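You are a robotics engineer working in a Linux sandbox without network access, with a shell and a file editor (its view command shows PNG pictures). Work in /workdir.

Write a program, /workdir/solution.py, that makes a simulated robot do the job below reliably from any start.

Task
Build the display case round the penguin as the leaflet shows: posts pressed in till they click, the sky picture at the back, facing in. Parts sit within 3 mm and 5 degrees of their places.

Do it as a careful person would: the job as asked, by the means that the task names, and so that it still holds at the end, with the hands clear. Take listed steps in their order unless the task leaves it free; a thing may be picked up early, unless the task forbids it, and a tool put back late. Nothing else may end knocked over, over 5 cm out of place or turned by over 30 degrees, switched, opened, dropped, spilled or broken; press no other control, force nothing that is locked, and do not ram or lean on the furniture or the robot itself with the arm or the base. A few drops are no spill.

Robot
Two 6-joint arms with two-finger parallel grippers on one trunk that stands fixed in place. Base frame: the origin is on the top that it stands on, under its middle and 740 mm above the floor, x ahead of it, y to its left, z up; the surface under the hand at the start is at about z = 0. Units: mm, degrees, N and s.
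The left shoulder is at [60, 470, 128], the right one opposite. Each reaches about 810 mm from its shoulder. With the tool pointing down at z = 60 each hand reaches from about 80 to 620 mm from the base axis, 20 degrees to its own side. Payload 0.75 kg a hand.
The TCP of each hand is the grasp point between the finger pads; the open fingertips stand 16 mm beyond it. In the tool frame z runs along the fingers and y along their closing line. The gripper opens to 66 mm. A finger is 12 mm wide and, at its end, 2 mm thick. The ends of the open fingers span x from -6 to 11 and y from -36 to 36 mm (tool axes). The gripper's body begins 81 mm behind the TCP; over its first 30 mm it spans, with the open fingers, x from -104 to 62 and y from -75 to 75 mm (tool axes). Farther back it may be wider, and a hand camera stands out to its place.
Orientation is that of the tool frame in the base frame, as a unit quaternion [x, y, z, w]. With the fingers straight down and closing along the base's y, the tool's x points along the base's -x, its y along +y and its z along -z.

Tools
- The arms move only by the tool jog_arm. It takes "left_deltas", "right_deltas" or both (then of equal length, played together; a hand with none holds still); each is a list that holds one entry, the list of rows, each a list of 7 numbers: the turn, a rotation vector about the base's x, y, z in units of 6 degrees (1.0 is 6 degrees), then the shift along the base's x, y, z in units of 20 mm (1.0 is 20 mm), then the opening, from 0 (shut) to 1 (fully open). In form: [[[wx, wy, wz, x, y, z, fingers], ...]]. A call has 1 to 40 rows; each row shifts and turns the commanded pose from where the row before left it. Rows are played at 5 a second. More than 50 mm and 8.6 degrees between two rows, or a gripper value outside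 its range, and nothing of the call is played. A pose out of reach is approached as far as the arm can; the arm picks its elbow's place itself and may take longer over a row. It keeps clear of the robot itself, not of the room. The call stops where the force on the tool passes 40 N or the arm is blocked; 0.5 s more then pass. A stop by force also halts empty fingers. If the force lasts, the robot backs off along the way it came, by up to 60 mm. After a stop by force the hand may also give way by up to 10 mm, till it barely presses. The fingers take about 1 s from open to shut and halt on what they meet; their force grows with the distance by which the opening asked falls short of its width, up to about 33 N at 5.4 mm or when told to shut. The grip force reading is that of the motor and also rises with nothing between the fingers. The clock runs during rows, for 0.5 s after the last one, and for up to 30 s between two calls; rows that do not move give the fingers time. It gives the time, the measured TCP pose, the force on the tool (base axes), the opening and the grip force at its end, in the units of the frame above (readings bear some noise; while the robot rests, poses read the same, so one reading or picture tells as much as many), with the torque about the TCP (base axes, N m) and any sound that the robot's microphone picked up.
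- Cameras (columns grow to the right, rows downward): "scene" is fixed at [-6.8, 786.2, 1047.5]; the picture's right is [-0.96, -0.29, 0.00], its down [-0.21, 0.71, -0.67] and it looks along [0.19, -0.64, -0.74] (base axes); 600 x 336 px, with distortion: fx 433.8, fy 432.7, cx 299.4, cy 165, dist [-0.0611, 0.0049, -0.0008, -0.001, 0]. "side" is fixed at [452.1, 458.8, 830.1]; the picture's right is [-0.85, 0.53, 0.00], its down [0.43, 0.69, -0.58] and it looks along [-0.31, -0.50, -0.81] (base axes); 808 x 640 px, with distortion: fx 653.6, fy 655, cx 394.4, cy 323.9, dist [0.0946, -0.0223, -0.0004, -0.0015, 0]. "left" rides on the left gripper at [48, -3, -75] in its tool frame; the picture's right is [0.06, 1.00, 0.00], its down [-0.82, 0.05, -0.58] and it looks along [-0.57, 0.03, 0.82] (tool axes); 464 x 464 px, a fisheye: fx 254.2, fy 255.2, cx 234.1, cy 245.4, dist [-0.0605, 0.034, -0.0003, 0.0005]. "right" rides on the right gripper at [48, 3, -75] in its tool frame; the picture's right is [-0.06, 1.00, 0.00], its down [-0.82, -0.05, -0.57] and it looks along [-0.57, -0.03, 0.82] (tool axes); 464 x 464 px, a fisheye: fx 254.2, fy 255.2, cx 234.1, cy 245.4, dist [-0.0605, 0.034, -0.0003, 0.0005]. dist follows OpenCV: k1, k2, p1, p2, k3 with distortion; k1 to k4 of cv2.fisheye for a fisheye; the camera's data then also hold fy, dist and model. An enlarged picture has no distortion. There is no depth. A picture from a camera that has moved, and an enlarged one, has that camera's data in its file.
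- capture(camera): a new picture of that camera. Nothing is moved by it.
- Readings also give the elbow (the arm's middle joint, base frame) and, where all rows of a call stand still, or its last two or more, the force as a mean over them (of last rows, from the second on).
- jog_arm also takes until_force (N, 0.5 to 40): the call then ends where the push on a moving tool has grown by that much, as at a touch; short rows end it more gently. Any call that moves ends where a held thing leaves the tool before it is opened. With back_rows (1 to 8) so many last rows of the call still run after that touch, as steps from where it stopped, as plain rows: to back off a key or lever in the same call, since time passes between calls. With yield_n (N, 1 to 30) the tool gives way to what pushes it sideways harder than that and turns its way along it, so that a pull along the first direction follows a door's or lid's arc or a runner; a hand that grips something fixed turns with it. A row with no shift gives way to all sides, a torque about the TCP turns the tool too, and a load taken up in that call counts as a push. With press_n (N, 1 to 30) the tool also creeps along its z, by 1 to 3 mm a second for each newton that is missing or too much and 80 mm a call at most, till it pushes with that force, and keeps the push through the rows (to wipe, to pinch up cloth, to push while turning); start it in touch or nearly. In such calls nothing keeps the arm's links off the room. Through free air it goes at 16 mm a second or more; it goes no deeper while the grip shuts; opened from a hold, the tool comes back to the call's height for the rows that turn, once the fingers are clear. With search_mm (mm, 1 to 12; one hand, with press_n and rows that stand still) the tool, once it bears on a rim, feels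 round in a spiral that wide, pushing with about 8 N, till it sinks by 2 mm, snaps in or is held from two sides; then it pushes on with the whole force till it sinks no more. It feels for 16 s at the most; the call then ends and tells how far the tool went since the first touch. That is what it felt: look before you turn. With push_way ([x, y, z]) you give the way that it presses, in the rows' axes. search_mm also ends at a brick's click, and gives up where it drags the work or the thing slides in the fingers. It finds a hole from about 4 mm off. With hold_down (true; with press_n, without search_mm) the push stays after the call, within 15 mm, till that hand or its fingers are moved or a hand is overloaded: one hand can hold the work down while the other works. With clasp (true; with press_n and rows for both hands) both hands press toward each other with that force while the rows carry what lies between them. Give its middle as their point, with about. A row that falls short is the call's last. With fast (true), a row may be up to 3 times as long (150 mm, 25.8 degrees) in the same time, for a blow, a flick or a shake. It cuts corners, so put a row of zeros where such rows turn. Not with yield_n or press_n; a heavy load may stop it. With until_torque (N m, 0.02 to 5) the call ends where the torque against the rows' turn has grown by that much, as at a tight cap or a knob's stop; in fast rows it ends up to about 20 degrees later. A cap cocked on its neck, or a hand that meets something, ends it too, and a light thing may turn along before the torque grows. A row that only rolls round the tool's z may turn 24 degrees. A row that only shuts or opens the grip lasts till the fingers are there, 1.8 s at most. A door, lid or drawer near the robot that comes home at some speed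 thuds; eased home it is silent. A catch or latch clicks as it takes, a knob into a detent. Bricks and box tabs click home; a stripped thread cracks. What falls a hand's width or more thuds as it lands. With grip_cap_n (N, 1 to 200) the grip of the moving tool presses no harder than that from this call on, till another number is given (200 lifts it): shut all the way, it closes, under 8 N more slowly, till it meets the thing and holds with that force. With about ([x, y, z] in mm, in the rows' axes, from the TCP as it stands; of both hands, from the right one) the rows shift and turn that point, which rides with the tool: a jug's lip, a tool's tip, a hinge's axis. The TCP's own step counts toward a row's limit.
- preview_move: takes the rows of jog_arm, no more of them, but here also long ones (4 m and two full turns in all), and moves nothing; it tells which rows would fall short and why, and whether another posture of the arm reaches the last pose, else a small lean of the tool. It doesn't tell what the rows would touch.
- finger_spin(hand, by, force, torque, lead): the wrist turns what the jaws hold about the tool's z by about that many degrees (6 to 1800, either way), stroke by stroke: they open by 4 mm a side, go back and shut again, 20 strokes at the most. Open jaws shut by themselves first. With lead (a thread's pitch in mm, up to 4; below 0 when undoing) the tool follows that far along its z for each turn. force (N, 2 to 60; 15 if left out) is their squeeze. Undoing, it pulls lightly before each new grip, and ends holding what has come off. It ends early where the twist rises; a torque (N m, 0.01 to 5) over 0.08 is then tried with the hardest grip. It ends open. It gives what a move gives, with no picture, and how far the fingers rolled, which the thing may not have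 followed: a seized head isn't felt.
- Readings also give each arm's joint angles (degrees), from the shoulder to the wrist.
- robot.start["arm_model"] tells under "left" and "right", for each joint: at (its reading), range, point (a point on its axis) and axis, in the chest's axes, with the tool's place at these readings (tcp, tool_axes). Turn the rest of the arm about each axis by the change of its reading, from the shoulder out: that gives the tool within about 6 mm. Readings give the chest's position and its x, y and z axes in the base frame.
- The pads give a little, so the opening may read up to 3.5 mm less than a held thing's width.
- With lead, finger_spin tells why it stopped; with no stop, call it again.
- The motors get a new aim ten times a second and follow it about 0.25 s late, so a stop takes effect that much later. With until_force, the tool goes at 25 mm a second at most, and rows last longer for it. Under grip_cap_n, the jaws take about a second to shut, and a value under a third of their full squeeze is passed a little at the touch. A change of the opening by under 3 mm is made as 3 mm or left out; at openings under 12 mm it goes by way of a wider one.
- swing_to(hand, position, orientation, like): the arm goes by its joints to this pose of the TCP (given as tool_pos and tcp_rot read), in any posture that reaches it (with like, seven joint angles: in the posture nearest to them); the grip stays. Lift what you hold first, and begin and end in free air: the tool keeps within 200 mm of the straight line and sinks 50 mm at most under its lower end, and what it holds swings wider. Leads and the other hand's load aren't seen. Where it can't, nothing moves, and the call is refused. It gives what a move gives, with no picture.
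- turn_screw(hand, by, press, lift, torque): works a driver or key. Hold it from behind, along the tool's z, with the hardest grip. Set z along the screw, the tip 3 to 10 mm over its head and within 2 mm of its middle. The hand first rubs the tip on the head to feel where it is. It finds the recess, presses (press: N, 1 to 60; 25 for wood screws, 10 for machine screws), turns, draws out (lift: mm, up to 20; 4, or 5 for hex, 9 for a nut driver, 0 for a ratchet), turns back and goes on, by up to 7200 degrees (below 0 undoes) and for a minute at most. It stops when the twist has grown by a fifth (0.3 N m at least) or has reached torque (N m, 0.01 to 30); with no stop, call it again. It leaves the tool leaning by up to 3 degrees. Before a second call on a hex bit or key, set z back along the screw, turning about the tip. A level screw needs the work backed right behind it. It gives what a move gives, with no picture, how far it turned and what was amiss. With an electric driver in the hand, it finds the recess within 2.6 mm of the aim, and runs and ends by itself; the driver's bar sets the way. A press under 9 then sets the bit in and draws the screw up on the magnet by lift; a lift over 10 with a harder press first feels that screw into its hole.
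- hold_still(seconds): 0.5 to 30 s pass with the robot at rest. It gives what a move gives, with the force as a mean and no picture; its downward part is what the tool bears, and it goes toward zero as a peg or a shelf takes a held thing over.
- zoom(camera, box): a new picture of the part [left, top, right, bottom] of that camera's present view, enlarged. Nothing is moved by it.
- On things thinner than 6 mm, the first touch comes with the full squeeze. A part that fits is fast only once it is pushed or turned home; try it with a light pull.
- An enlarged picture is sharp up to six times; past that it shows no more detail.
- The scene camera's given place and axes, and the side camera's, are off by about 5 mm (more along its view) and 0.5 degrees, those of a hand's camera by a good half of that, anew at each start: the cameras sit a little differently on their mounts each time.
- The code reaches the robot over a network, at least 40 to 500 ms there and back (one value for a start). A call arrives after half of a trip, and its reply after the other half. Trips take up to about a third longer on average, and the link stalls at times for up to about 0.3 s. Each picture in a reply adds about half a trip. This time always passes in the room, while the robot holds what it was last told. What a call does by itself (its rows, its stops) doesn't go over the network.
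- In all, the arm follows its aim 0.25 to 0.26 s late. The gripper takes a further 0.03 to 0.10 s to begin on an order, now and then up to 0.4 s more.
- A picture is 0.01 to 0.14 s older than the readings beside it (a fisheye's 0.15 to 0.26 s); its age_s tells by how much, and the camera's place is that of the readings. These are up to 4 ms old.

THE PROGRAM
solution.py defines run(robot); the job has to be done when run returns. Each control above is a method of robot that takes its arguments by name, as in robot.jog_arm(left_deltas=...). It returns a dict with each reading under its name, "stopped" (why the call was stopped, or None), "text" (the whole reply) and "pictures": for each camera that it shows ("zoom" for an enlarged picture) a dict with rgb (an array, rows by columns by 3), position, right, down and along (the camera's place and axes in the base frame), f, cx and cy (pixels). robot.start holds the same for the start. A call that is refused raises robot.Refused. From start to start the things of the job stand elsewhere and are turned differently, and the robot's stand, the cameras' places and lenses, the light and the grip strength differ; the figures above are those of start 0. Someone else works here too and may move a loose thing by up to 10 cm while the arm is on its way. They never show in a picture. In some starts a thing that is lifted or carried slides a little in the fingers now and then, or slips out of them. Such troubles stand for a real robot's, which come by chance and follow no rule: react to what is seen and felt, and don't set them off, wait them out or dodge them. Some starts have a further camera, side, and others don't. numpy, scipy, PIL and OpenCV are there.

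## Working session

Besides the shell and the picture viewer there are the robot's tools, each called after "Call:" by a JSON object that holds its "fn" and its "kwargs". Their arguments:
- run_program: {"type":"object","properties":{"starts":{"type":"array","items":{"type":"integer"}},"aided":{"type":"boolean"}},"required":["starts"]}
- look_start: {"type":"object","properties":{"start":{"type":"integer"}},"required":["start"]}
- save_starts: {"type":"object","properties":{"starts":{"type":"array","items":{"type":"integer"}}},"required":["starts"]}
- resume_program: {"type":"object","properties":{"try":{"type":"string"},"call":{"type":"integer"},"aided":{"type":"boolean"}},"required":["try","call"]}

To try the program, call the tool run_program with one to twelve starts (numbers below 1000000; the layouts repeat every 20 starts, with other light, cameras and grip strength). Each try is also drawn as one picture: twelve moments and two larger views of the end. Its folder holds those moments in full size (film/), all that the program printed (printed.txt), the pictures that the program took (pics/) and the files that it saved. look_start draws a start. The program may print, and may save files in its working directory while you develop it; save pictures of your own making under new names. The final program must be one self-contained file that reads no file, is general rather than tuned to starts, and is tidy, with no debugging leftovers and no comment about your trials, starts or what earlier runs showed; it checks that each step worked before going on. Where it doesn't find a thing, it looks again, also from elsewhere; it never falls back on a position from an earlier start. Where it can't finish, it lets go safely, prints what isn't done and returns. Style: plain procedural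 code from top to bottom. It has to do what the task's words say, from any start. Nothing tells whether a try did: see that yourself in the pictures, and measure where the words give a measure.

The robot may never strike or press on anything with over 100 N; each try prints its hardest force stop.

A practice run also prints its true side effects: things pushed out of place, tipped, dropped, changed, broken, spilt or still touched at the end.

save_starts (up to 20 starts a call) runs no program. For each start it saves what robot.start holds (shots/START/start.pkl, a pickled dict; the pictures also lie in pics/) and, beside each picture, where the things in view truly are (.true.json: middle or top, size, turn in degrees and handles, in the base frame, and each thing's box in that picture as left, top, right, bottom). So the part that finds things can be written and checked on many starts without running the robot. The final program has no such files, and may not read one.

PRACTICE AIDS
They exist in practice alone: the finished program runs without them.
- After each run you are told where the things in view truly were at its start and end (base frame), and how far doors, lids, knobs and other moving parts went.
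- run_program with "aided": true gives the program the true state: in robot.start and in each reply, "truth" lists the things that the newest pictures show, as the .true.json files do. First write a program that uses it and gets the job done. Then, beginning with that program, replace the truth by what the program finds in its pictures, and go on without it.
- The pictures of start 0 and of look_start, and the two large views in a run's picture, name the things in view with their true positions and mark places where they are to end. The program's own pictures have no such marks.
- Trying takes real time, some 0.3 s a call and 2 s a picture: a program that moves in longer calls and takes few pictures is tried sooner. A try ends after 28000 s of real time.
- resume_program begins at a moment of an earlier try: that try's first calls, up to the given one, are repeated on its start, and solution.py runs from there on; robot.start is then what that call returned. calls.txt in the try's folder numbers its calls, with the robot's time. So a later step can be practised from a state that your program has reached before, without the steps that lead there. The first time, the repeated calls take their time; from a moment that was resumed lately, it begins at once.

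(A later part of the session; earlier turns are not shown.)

```bash
cd /workdir; sed -n 1,700p solution.py
```

```text
"""Builds the display case round the penguin: four posts, the sky pane, three clear panes, the lid.

The joint readings are too coarse for fits this close, so the hands' cameras steer. The work board's
grid tells each hand where it is, and while one hand holds a part, the other watches from the side.
"""
from contextlib import suppress
from itertools import product
from types import SimpleNamespace

import cv2
import numpy as np
from scipy.ndimage import gaussian_filter1d
from scipy.spatial.transform import Rotation

# The kit, in mm, in the work board's frame: origin on the table under the plinth's middle,
# x toward the case's back, z up. A box is (x0, y0, z0, x1, y1, z1).
BOARD = (-130, -340, 0, 170, 340, 9)
PLINTH = (-66, -66, 9, 66, 66, 31)
PENGUIN = (-28, -32, 31, 26, 32, 98)
POST_RACK = (60, 103, 9, 100, 312, 25)
RACKED_POSTS = [(80, y) for y in (290, 235, 180, 125)]
RACKED_PANES = [(x, -215) for x in (95, 35, -25, -85)]
RAILS = [(x - 12, y - 45, 9, x + 12, y + 45, 31) for x, y in RACKED_PANES]
CROSS_BARS = [(-85, y - 6, 9, 95, y + 6, 13) for y in (-249, -181)]
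SOCKETS = [(52, -52), (-52, -52), (-52, 52), (52, 52)]
SET_POSTS = [(x - 8, y - 8, 31, x + 8, y + 8, 141) for x, y in SOCKETS]
TINT = np.array([0.526, 0.623, 0.579])


class Trouble(Exception):
    """A step did not work."""


# ---------------------------------------------------------------- frames

def frame(at=(0, 0, 0), turn=(0, 0, 0)):
    """A 4 x 4 pose from a place and a rotation vector in radians."""
    pose = np.eye(4)
    pose[:3, :3] = cv2.Rodrigues(np.array(turn, float))[0]
    pose[:3, 3] = at
    return pose


def shift(x=0, y=0, z=0):
    return frame((x, y, z))


def spin(x=0, y=0, z=0):
    return frame(turn=np.radians([x, y, z]))


def inverse(pose):
    back = np.eye(4)
    back[:3, :3] = pose[:3, :3].T
    back[:3, 3] = -pose[:3, :3].T @ pose[:3, 3]
    return back


def apply(pose, points):
    return np.asarray(points, float) @ pose[:3, :3].T + pose[:3, 3]


def gap(goal, pose):
    """The turn (radians) and the shift that take pose to goal."""
    turn = Rotation.from_matrix(goal[:3, :3] @ pose[:3, :3].T).as_rotvec()
    return np.r_[turn, goal[:3, 3] - pose[:3, 3]]


def aim(at, heading, tilt):
    """A tool pose whose fingers lean by tilt from straight down toward the heading."""
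    return shift(*at) @ spin(z=heading) @ spin(y=180 - tilt)


def yaw_of(pose):
    return np.degrees(np.arctan2(pose[1, 0], pose[0, 0]))


# ---------------------------------------------------------------- pictures

def project(view, points):
    """Pixels of points given in the camera's axes."""
    if view.dist is None:
        scale = 1 / np.maximum(points[..., 2], 1e-3)
    else:
        radius = np.hypot(points[..., 0], points[..., 1]) + 1e-9
        angle = np.arctan2(radius, points[..., 2])
        scale = angle * np.polyval([*view.dist[::-1], 1], angle ** 2) / radius
    return points[..., :2] * scale[..., None] * view.focal + view.centre


def pixels_of(view, points):
    return project(view, apply(inverse(view.pose), points))


def make_view(picture):
    pose = shift(*picture["position"])
    axes = np.c_[picture["right"], picture["down"], picture["along"]]
    pose[:3, :3] = Rotation.from_matrix(axes).as_matrix()
    return SimpleNamespace(
        image=np.asarray(picture["rgb"], np.float32), pose=pose, given=pose,
        focal=np.array([picture["f"], picture.get("fy", picture["f"])]),
        centre=np.array([picture["cx"], picture["cy"]]) - 0.5,
        dist=picture["dist"] if picture.get("model") == "fisheye" else None)


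def sample(image, pixels):
    rows = pixels.reshape(len(pixels), -1, 2).astype(np.float32)
    parts = [cv2.remap(image, rows[i:i + 30000], None, cv2.INTER_LINEAR)
             for i in range(0, len(rows), 30000)]
    return np.concatenate(parts).reshape(pixels.shape[:-1] + image.shape[2:])


def smooth(view):
    return cv2.GaussianBlur(view.image, (0, 0), 0.8)


def blueness(rgb):
    return (rgb[..., 2] - rgb[..., 0]) / (rgb[..., 2] + rgb[..., 0] + 10)


# ---------------------------------------------------------------- fitting edge models
# A model is a list of (kind, edges). Each edge piece is three vectors: its middle, half of its
# length, and the way across it from the thing to its surroundings.

def edge(start, end, outward, step):
    start, end = np.array(start, float), np.array(end, float)
    count = max(1, round(np.linalg.norm(end - start) / step))
    middles = start + (np.arange(count)[:, None] + 0.5) / count * (end - start)
    return np.stack(np.broadcast_arrays(middles, (end - start) * 0.4 / count, np.array(outward, float)), 1)


def rim(x0, y0, x1, y1, z, step):
    return np.concatenate([edge((x0, y0, z), (x1, y0, z), (0, -1, 0), step),
                           edge((x0, y1, z), (x1, y1, z), (0, 1, 0), step),
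                           edge((x0, y0, z), (x0, y1, z), (-1, 0, 0), step),
                           edge((x1, y0, z), (x1, y1, z), (1, 0, 0), step)])


def outline(box, eye, step, radius=0.0):
    """The edges that bound a box with rounded edges as seen from eye."""
    corners = np.array(box, float).reshape(2, 3)
    pieces = [np.zeros((0, 3, 3))]
    for along in range(3):
        i, j = (along + 1) % 3, (along + 2) % 3
        for side_i, side_j in ((-1, -1), (-1, 1), (1, -1), (1, 1)):
            start = corners[0].copy()
            start[i], start[j] = corners[int(side_i > 0), i], corners[int(side_j > 0), j]
            sight = eye - start
            if (sight[i] * side_i > 0) == (sight[j] * side_j > 0):
                continue
            outward = np.zeros(3)
            outward[i], outward[j] = side_i * abs(sight[j]), side_j * abs(sight[i])
            outward /= np.linalg.norm(outward)
            start[[i, j]] -= radius * np.array([side_i, side_j])
            start += radius * outward
            end = start.copy()
            end[along] = corners[1, along]
            pieces.append(edge(start, end, outward, step))
    return np.concatenate(pieces)


def hidden(points, eye, boxes, margin=0.0):
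    """Which points have one of the boxes between them and the eye."""
    boxes = np.array(boxes, float)
    sight = eye - points
    sight = np.where(np.abs(sight) < 1e-6, 1e-6, sight)
    low = (boxes[:, None, :3] - margin - points) / sight
    high = (boxes[:, None, 3:] + margin - points) / sight
    enter, leave = np.minimum(low, high).max(2), np.maximum(low, high).min(2)
    return ((leave > np.maximum(enter, 0)) & (enter < 1)).any(0)


def match(view, pose, kind, edges, reach):
    """Looks across each edge piece for its like in the picture, up to reach mm away.

    Gives the pieces' places, how their pixels move with them, the offsets found in pixels
    (nan for none), the pixels per mm and which pieces could have been seen.
    """
    to_camera = inverse(view.pose) @ pose
    points = apply(to_camera, edges[:, 0])
    pixels = project(view, points)
    inside = ((points[:, 2] > 0.3 * np.linalg.norm(points, axis=1)) & (pixels > 3).all(1)
              & (pixels < np.array(view.image.shape[1::-1]) - 4).all(1))
    if not inside.any():
        return None
    edges, points, pixels = edges[inside], points[inside], pixels[inside]
    slope = np.stack([project(view, points + 0.01 * axis) - pixels for axis in to_camera[:3, :3].T], 2) * 100
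    along = np.einsum("nij,nj->ni", slope, edges[:, 1])
    across = along[:, ::-1] * [-1, 1] / (np.linalg.norm(along, axis=1)[:, None] + 1e-9)
    scale = np.einsum("ni,nij,nj->n", across, slope, edges[:, 2])
    across, scale = across * np.sign(scale)[:, None], np.abs(scale)
    pitch = scale * reach / 12 if kind == "grid" else np.maximum(scale * reach / 12, 0.25)
    steps = np.arange(-16.0, 17)
    probes = (pixels[:, None, None] + (pitch[:, None] * steps)[:, :, None, None] * across[:, None, None]
              + np.linspace(-1, 1, 7)[:, None] * along[:, None, None])
    profile = sample(view.image, probes).mean(2)
    level = profile.mean((1, 2))[:, None] + 10
    lit = cv2.erode(profile.max(2), np.ones((1, 9))) > (40 if kind in ("grid", "on blue") else -1)
    seen = lit[:, 16]
    if kind == "grid":
        seen = seen & (blueness(profile)[:, 6:-6].min(1) > 0.03) & (scale > 0.55)
        bend = gaussian_filter1d(profile[..., :2].mean(2), 2.2, axis=1, order=2, mode="nearest")
        strength, need = -12 * bend / level * seen[:, None], 0.008
    else:
        rise = 5 * gaussian_filter1d(profile, 2, axis=1, order=1, mode="nearest") / level[..., None]
        untinted = gaussian_filter1d(profile - (profile @ TINT)[..., None] * TINT, 2, axis=1, mode="nearest")
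        untinted /= np.linalg.norm(untinted, axis=2, keepdims=True) + 2
        strength, need = {"on blue": (rise[..., 2] - rise[..., 0], 0.06),
                          "tinted": ((rise * untinted).sum(2) + 0.25 * np.abs(rise @ TINT), 3 / level),
                          "walnut": (rise[..., 2], 0.1),
                          "brass": (-rise[..., 1], 0.15),
                          "dark": (rise.mean(2), 0.06),
                          "any": (np.linalg.norm(rise, axis=2), 5 / level)}[kind]
    before, here, after = strength[:, :-2], strength[:, 1:-1], strength[:, 2:]
    peak = (here > before) & (here >= after) & (here > need) & lit[:, 1:-1]
    best = np.where(peak, here * np.exp(-0.5 * (steps[1:-1] / 9) ** 2), 0).argmax(1)
    before, here, after = (part[np.arange(len(best)), best] for part in (before, here, after))
    offset = (steps[best + 1] + 0.5 * (before - after) / (before - 2 * here + after - 1e-12)) * pitch
    offset[~peak.any(1)] = np.nan
    response = np.einsum("ni,nij->nj", across, slope) @ pose[:3, :3].T
    return apply(pose, edges[:, 0]), response, offset, scale, seen, np.c_[pixels, across]


def fit(pose, views, model, pivot, spread, reaches):
    """Moves a model from pose till its edges lie on those in the views.

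    spread tells how far it may move, in its own axes: three turns about the pivot in degrees and
    three shifts in mm. The result tells for edges and grid lines how many were found in place
    and what share that is.
    """
    prior, axes = pose, np.kron(np.eye(2), pose[:3, :3])
    firmness = axes @ np.diag((np.repeat([np.degrees(1), 1], 3) / spread) ** 2) @ axes.T
    for reach in reaches:
        found = [(kind, match(view, pose, kind, edges, min(reach, 4.5) if kind == "grid" else reach), view)
                 for view in views for kind, edges in model(apply(inverse(pose), view.pose[:3, 3]), reach)]
        found = [entry for entry in found if entry[1] is not None]
        if not found:
            return SimpleNamespace(pose=pose, edges=0, edge_share=0, lines=0, line_share=0)
        points, response, offset, scale, seen = (np.concatenate([entry[1][k] for entry in found]) for k in range(5))
        grid = np.concatenate([np.full(len(entry[1][0]), entry[0] == "grid") for entry in found])
        hit = ~np.isnan(offset)
        jacobian = np.c_[np.cross(points - pivot, response), response][hit]
        noise = np.hypot(np.where(grid, 0.2, 0.45), np.where(grid, 0.12, 0.15) * scale)[hit]
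        moved = gap(pose @ inverse(prior) @ shift(*pivot), shift(*pivot))
        step = np.zeros(6)
        for slack in (0.5, 0.3, 0.18, 0.1, 0.06, 0.06):
            width = np.hypot(noise, slack * reach * scale[hit])
            weight = (1 + ((offset[hit] - jacobian @ step) / width / 2) ** 2) ** -2 / width ** 2
            normal = jacobian.T @ (jacobian * weight[:, None]) + firmness
            step = np.linalg.solve(normal, jacobian.T @ (weight * offset[hit]) - firmness @ moved)
        pose = frame(pivot + step[3:], step[:3]) @ shift(*-np.asarray(pivot)) @ pose
    good = hit.copy()
    good[hit] = np.abs(offset[hit] - jacobian @ step) < 2.5 * noise
    return SimpleNamespace(
        pose=pose,
        edges=(good & ~grid).sum(), edge_share=(good & ~grid).sum() / max(1, (seen & ~grid).sum()),
        lines=(good & grid).sum(), line_share=(good & grid).sum() / max(1, (seen & grid).sum()))


def change_of(view, before):
    """How much each pixel differs, from 0 to 1, between two pictures taken from one place.
    Colour counts for more than brightness, which exposure and shadows change."""
    ratio = np.log((smooth(view) + 20) / (smooth(before) + 20))
    ratio -= np.median(ratio[before.image.mean(2) > 70], axis=0)
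    brightness = ratio.mean(2, keepdims=True)
    return np.tanh(np.linalg.norm(ratio - 0.85 * brightness, axis=2) ** 2 / 0.06 ** 2)


def likeness(view, points):
    """How much each pixel has the colour that these points show, from 0 to 1."""
    ratio = np.log(smooth(view) + 20)
    ratio -= np.median(sample(ratio, pixels_of(view, points)), axis=0)
    brightness = ratio.mean(2, keepdims=True)
    return np.exp(-np.linalg.norm(ratio - 0.9 * brightness, axis=2) ** 2 / 0.14 ** 2)


def find_slid(pose, tool, model, marked, asides):
    """Where a held part has slid and swung to in the fingers, and how clearly it shows there,
    from 0 to 1.

    marked pairs views with images that are 1 where the part may be and 0 elsewhere. asides are
    the shifts to try across the fingers.
    """
    ahead = np.cross(tool[:3, 1], (0, 0, 1))
    shifts = np.array([along * ahead + aside * tool[:3, 1] + (0, 0, up)
                       for along in range(-8, 9) for aside in asides for up in range(-26, 9)])
    outlines = [model(apply(inverse(pose), view.pose[:3, 3]), 0)[0][1] for view, _ in marked]
    guesses = []
    for swing in range(-14, 15):
        swung = tool @ spin(y=swing) @ inverse(tool) @ pose
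        scores = -0.002 * (np.linalg.norm(shifts, axis=1) + abs(swing))
        for (view, mark), edges in zip(marked, outlines):
            level = edges[:, 1, 2] == 0
            weights = 0.25 / np.where(level, level.sum(), (~level).sum())
            for way in (-3, -1.2, 1.2, 3):
                points = apply(swung, edges[:, 0] + way * edges[:, 2]) + shifts[:, None]
                scores -= np.sign(way) * sample(mark, pixels_of(view, points)) @ weights
        guesses.append((shift(*shifts[scores.argmax()]) @ swung, scores.max() / len(marked)))
    return max(guesses, key=lambda guess: guess[1])


# ---------------------------------------------------------------- the board and the fingers

GRID = np.concatenate([edge((x, -330, 9), (x, 330, 9), (1, 0, 0), 10) for x in range(-120, 161, 10)]
                      + [edge((-120, y, 9), (160, y, 9), (0, 1, 0), 10) for y in range(-330, 331, 10)])
GRID[:, 1] *= 0.75
FINGER = [((9.6, -1.6, 13.9), (11.7, 15.3, -9.5), (0.7, 0, 0.7)),
          ((-3.5, 0.25, 14), (-20.7, 5.1, -34.5), (0, -1, 0)),
          ((6, 0, 16.4), (-1, 0, 16.4), (0, -1, 0))]


def plinth_edges(eye):
    """The plinth's outline in the case's frame, but for the foot of a side that is barely in sight."""
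    edges = outline(PLINTH, eye, 8, 0.6)
    beyond = ((eye - edges[:, 0]) * np.sign(edges[:, 0]) * (np.abs(edges[:, 1]) < 0.1))[:, :2].sum(1)
    edges = edges[(edges[:, 0, 2] > 11) | (beyond > 0.35 * eye[2])]
    return edges[~hidden(edges[:, 0] + 1.5 * edges[:, 2], eye, [PLINTH, PENGUIN])]
< truncated lines 318-355 >
...np.array_split(shifts, len(shifts) // 500 + 1)])
        for _ in range(2):
            best = shifts[scores.argmax()]
            guesses.append((scores.max(), shift(*best) @ turned))
            scores[np.linalg.norm((shifts - best)[:, :2], axis=1) < 14] = -np.inf
    return [pose for _, pose in sorted(guesses, key=lambda guess: -guess[0])[:count]]


def board_found(view, model, result):
    """Whether the grid and the edges fit, and the edges better than they would one square further on.
    Less proof will do where the board was expected, and no grid where the edges leave no doubt."""
    eye = apply(inverse(result.pose), view.pose[:3, 3])
    need, lead = (0.75, 0) if np.linalg.norm((eye - view.pose[:3, 3])[:2]) < 4 else (1, 5)
    if min(result.lines / 100, result.line_share / 0.25, result.edges / 40, result.edge_share / 0.4) < need:
        if result.edges < 90 or result.edge_share < 0.75:
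            return False
        lead = 10
    parts = model(eye, 10)
    for axis in np.eye(3)[:2]:
        counts = []
        for step in (0, 10, -10):
            found = [match(view, result.pose @ shift(*axis * step), kind, edges[np.abs(edges[:, 1] @ axis) < 1], 3)
                     for kind, edges in parts]
            counts.append(sum(((np.abs(each[2]) < 0.7 + each[3]) & (each[3] > 0.4)).sum() for each in found if each))
        if counts[0] - max(counts[1:]) < lead:
            return False
    return True


def find_board(view, case, span):
    """Where the board is in the frame that the view's pose is given in; None if it isn't seen."""
    eye, model = view.pose[:3, 3], board_model(case)
    spread, wide = (4, 4, 4, 10, 10, 10), (20, 14, 8, 5, 4, 3, 2)
    if span == 0:
        for reaches in ((7, 5, 4, 2), wide):
            result = fit(np.eye(4), [view], model, eye, spread, reaches)
            if board_found(view, model, result):
                return result
    edges = np.concatenate([edges for _, edges in model(eye, 10)])[::2]
    results = [fit(guess, [view], model, eye, spread, wide) for guess in board_guesses(view, edges, max(span, 42), 4)]
    result = max(results, key=lambda each: each.edges * each.edge_share * (each.line_share + 0.1))
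    return result if board_found(view, model, result) else None


def finger_model(width):
    """The outline of the finger ends in the tool's frame."""
    pieces = []
    for side in (1, -1):
        mirror = np.array([1, side, 1])
        for start, end, outward in FINGER:
            pieces.append(edge((np.array(start) + [0, width / 2, 0]) * mirror,
                               (np.array(end) + [0, width / 2, 0]) * mirror, outward * mirror, 3))
    edges = np.concatenate(pieces)
    return lambda eye, reach: [("dark", edges)]


# ---------------------------------------------------------------- the arms
# A hand's true pose in the board's frame is its joint readings, corrected by what its camera
# last saw, run through the arm's model. Moves place the held part, or the TCP of an empty hand.
# A hand's origin is the pose that its part was taken from, and None while it is empty.

JOINTS = [0, 1, 3, 4, 5, 6]
DOWN = (0, 0, -1)
EMPTY = 0.7
FRICTION = np.radians([0.17, 0.75, 0.4, 0.2, 0.25, 0.18])
STIFFNESS = 1000 * np.array([100, 190, 300, 50, 100, 15])


def forward(hand, angles):
    """The tool's pose at these joint angles, and how it moves with each of them."""
    chain, axes, points = np.eye(4), [], []
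    for axis, point, turn in zip(hand.axes, hand.points, angles - hand.zero):
        axes.append(chain[:3, :3] @ axis)
        points.append(apply(chain, point))
        chain = chain @ frame(point, axis * turn) @ shift(*-point)
    tool = chain @ hand.tool
    return tool, np.c_[axes, np.cross(axes, tool[:3, 3] - points)].T


def backward(hand, pose):
    """The joint angles, near the present ones, that put the tool at this pose."""
    angles = hand.angles.copy()
    for _ in range(40):
        tool, jacobian = forward(hand, angles)
        step = np.linalg.solve(jacobian, gap(pose, tool))
        angles += step * min(1, 0.3 / (np.abs(step).max() + 1e-12))
        if np.abs(step).max() < 1e-6:
            return angles
    raise Trouble(f"a place is out of the {hand.name} hand's reach")


def read_pose(reply, name):
    pose = shift(*reply[name + "_tool_pos"])
    pose[:3, :3] = Rotation.from_quat(reply[name + "_tcp_rot"]).as_matrix()
    return pose


def listen(hand, reply):
    hand.kit.clicked |= "snap" in str(reply.get("heard"))


def take_readings(hand, reply):
    hand.angles = np.radians(reply[hand.name + "_joint angles"])[JOINTS]
    hand.angles = backward(hand, read_pose(reply, hand.name))
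    hand.width = reply[hand.name + "_gripper_width"]
    hand.force = np.array(reply[hand.name + "_wrist_force"])
    listen(hand, reply)


def make_hand(robot, name, kit):
    start = robot.start
    model, chest = start["arm_model"][name], np.array(start["chest position"])
    tool = shift(*(model["tcp"] + chest))
    tool[:3, :3] = Rotation.from_matrix(np.transpose(model["tool_axes"])).as_matrix()
    axes = np.array(model["axis"])[JOINTS]
    hand = SimpleNamespace(
        robot=robot, name=name, side=1 if name == "left" else -1, kit=kit,
        tool=tool, zero=np.radians(model["at"])[JOINTS],
        axes=axes / np.linalg.norm(axes, axis=1)[:, None], points=np.array(model["point"])[JOINTS] + chest,
        mount=inverse(read_pose(start, name)) @ make_view(start["pictures"][name]).given,
        shoulder=np.array(model["point"][1]) + chest, board=shift(300), error=np.zeros(6), sag=np.zeros(6),
        opening=1.0, held=np.eye(4), origin=None)
    take_readings(hand, start)
    hand.command = hand.angles.copy()
    return hand


def tool_of(hand):
    return inverse(hand.board) @ forward(hand, hand.angles + hand.error)[0]


def pose_of(hand):
    return tool_of(hand) @ hand.held


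def angles_for(hand, pose):
    return backward(hand, hand.board @ pose @ inverse(hand.held)) - hand.error


def stretch(hand, tool):
    """How far the wrist is from the shoulder with the tool at this pose."""
    return np.linalg.norm(apply(hand.board @ tool, (0, 0, -200)) - hand.shoulder)


def play(hand, rows):
    """Plays rows of (turn in radians, shift in mm); tells whether nothing stopped them."""
    rows = [[*map(float, np.degrees(row[:3]) / 6), *map(float, row[3:] / 20), hand.opening] for row in rows]
    reply = hand.robot.jog_arm(**{hand.name + "_deltas": [rows]})
    take_readings(hand, reply)
    if reply["stopped"]:
        take_readings(hand, hand.robot.hold_still(seconds=1))
        hand.command = hand.angles + hand.sag
    if hand.origin is not None and hand.width < EMPTY:
        release(hand, 40)
        raise Trouble(f"a part has slipped out of the {hand.name} hand")
    return not reply["stopped"]


def drive(hand, command, speed=60, rest=0):
    """Takes the motors' aim to these joint angles along a straight line; tells whether it got there."""
    way = gap(forward(hand, command)[0], forward(hand, hand.command)[0])
    span = max(np.linalg.norm(way[3:]), 250 * np.linalg.norm(way[:3]))
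    count = max(2, int(np.ceil(5 * span / speed)))
    shares = np.ones(count) if count < 5 else np.r_[0.4, 0.8, np.ones(count - 3), 0.7, 0.4, 0.2]
    rows = [way * share / shares.sum() for share in shares] + [np.zeros(6)] * rest
    hand.command = command
    return all(play(hand, rows[first:first + 40]) for first in range(0, len(rows), 40))


def move(hand, goal, speed=150):
    """Goes through free air in one stroke, allowing for the joints' sag and friction."""
    angles = angles_for(hand, goal)
    push = np.clip(2 * (angles - hand.angles), -FRICTION, FRICTION)
    if not drive(hand, angles + hand.sag + push, speed, rest=1):
        raise Trouble(f"the {hand.name} hand was stopped on its way")
    lag = hand.command - hand.angles
    hand.sag = np.clip(hand.sag + np.clip(lag - hand.sag - push, -FRICTION / 2, FRICTION / 2),
                       lag - FRICTION, lag + FRICTION)


def nudge(hand, by, turn=(0, 0, 0), point=(0, 0, 0)):
    """Shifts the motors' aim and turns it about a point of the held part.

    The shoulder has much friction, so its aim jumps most of that when it has to turn back.
    """
    aimed = inverse(hand.board) @ forward(hand, hand.command + hand.error)[0] @ hand.held
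    place = apply(aimed, point)
    command = angles_for(hand, frame(place + by, turn) @ shift(*-place) @ aimed)
    wish = command[1] - hand.command[1]
    if abs(wish) > 0.001:
        slack = np.sign(wish) * (command - hand.angles - hand.sag)[1]
        command[1] += np.sign(wish) * max(0, 0.85 * FRICTION[1] - slack)
    drive(hand, command)
    if hand.force[2] < 3.5:
        lag = hand.command - hand.angles
        hand.sag = np.clip(hand.sag, lag - FRICTION, lag + FRICTION)


def miss_of(hand, goal, point=(0, 0, 0)):
    """The turn still worth making and the shift that a point of the part lacks to its goal."""
    miss = gap(goal @ shift(*point), pose_of(hand) @ shift(*point))
    return miss[:3] - np.clip(miss[:3], -0.004, 0.004), miss[3:]


def glide(hand, goal, way, stride=2.5, point=(0, 0, 0), limit=6):
    """Creeps along a way to the goal, steering all the while; tells whether it got there.

    Joints that keep turning one way follow small corrections, while joints at rest stick.
    It gives up where the hand is borne up by more than limit newtons, or stays behind its aim.
    """
    way = np.array(way) / np.linalg.norm(way)
    ahead, load = 0, 0
    turn, miss = miss_of(hand, goal, point)
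    while miss @ way > 0.6:
        before = miss @ way
        step = min(stride, max(1.2, 0.45 * before))
        aside = 0.5 * (miss - before * way)
        nudge(hand, step * way + aside * min(1, step / (np.linalg.norm(aside) + 1e-9)), 0.5 * turn, point)
        turn, miss = miss_of(hand, goal, point)
        ahead = max(0, ahead + step - (before - miss @ way))
        load = 0.3 * load + 0.7 * hand.force[2]
        if load > limit or ahead > 25:
            return False
    return True


def bear_down(hand, angles, force, point=(0, 0, 0)):
    """Aims the soft joints so that, from these angles, a point of the part pushes straight down."""
    tool, jacobian = forward(hand, angles)
    push = np.array([0, 0, -force])
    lever = tool[:3, :3] @ apply(hand.held, point)
    drive(hand, angles + hand.sag + jacobian.T @ np.r_[np.cross(lever, push), push] / STIFFNESS)


def peck(hand, goal, point, tries):
    """Glides a point of the part down to its goal. While it lands on a rim, it eases off and
    aims at the next of the tries, which are sideways shifts. Tells whether it got there."""
    for x, y in tries:
        if glide(hand, goal @ shift(x, y), DOWN, 1.6, point, 5):
            return True
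        bear_down(hand, hand.angles, 0)
        nudge(hand, (0, 0, 4))
    return False


def grip(hand, width, rows):
    hand.opening = width / 66
    play(hand, [np.zeros(6)] * rows)


def clasp(hand, part, hold, width):
    """Shuts the fingers on a part of this pose and width; tells whether they hold it."""
    grip(hand, 0, 4)
    if not max(EMPTY, width - 3.5) < hand.width < width + 1.5:
        grip(hand, width + 24, 4)
        return False
    hand.held, hand.origin = inverse(hold), tool_of(hand) @ inverse(hold)
    return True


def release(hand, width):
    hand.held, hand.origin = np.eye(4), None
    grip(hand, width, 4)


def snapshot(hand):
    reply = hand.robot.capture(camera=hand.name)
    listen(hand, reply)
    view = make_view(reply["pictures"][hand.name])
    view.pose = tool_of(hand) @ hand.mount
    return view


def close_up(hand, view, points):
    """An enlarged picture of these points, taken from where view was."""
    pixels = pixels_of(view, points)
    size = np.array(view.image.shape[1::-1])
    half = min(max(np.ptp(pixels, axis=0).max() / 2 + 8, size.min() / 12), size.min() / 2 - 1)
    middle = np.clip((pixels.min(0) + pixels.max(0)) / 2, half, size - half)
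    box = [int(round(side)) for side in (*(middle - half), *(middle + half))]
    enlarged = make_view(hand.robot.zoom(camera=hand.name, box=box)["pictures"]["zoom"])
    enlarged.pose = view.pose @ inverse(view.given) @ enlarged.given
    return enlarged


def sight_board(hand, spans):
    """A view that shows the board, and the board's fit in it. The board is sought as far afield as
    each of the spans in turn, and the hand rises and draws back after each picture that fails."""
    for span in spans:
        view = snapshot(hand)
        board = find_board(view, hand.kit.case, span)
        if board is not None:
            return view, board
        move(hand, shift(z=25) @ pose_of(hand), 60)
        move(hand, shift(*-40 * view.pose[:2, 2]) @ pose_of(hand), 60)
    raise Trouble(f"the {hand.name} hand's camera does not see the board")


def look(hand, *details):
    """Takes a picture, and a close-up of each set of points, and learns from the board in them
    where the hand truly is. Gives the views."""
    wide, board = sight_board(hand, (0, 108, 108))
    views, eye = [wide, *(close_up(hand, wide, points) for points in details)], wide.pose[:3, 3]
    if details:
        board = fit(board.pose, views, board_model(hand.kit.case), eye, (1, 1, 1, 3, 3, 3), (2, 1.5))
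    for view in views:
        view.pose = inverse(board.pose) @ view.pose
    moved = (eye - wide.pose[:3, 3])[:2]
    if np.linalg.norm(moved) > 40:
        for each in hand.kit.hands:
            each.board = each.board @ shift(*moved)
    hand.error = backward(hand, hand.board @ wide.pose @ inverse(hand.mount)) - hand.angles
    return views


def calibrate(hand):
    """Finds how the camera sits beside the fingers and where the board lies."""
    move(hand, aim((0, 160 * hand.side, 240), 0, 0))
    for _ in range(5):
        view = snapshot(hand)
        view.pose = hand.mount
        fingers = fit(np.eye(4), [view], finger_model(hand.width), np.zeros(3), (0.3, 0.3, 0.3, 4, 4, 4),
                      (8, 8, 6, 4, 3, 2, 1.5))
        if fingers.edge_share >= 0.75:
            break
        move(hand, shift(-15, 25 * hand.side, 10) @ pose_of(hand))
    else:
        raise Trouble(f"the {hand.name} hand's camera does not make out its fingers")
    hand.mount = inverse(fingers.pose) @ hand.mount
    view, board = sight_board(hand, (108, 108, 156, 156))
    camera = inverse(board.pose) @ view.pose
    x, y, _ = (hand.board @ view.pose)[:3, 3] - camera[:3, 3]
    hand.board = shift(x, y)
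    hand.error = backward(hand, hand.board @ camera @ inverse(hand.mount)) - hand.angles


def park(hand):
    """Rises and goes to the hand's own side. From there an empty hand overlooks the case."""
    spot = np.array([0, 230 * hand.side, 275])
    rise = spot[2] - tool_of(hand)[2, 3]
    if rise > 0:
        move(hand, shift(z=rise) @ pose_of(hand), 80)
    if hand.origin is None:
        grip(hand, 66, 1)
        move(hand, aim(spot, -90 * hand.side, 10))
    else:
```

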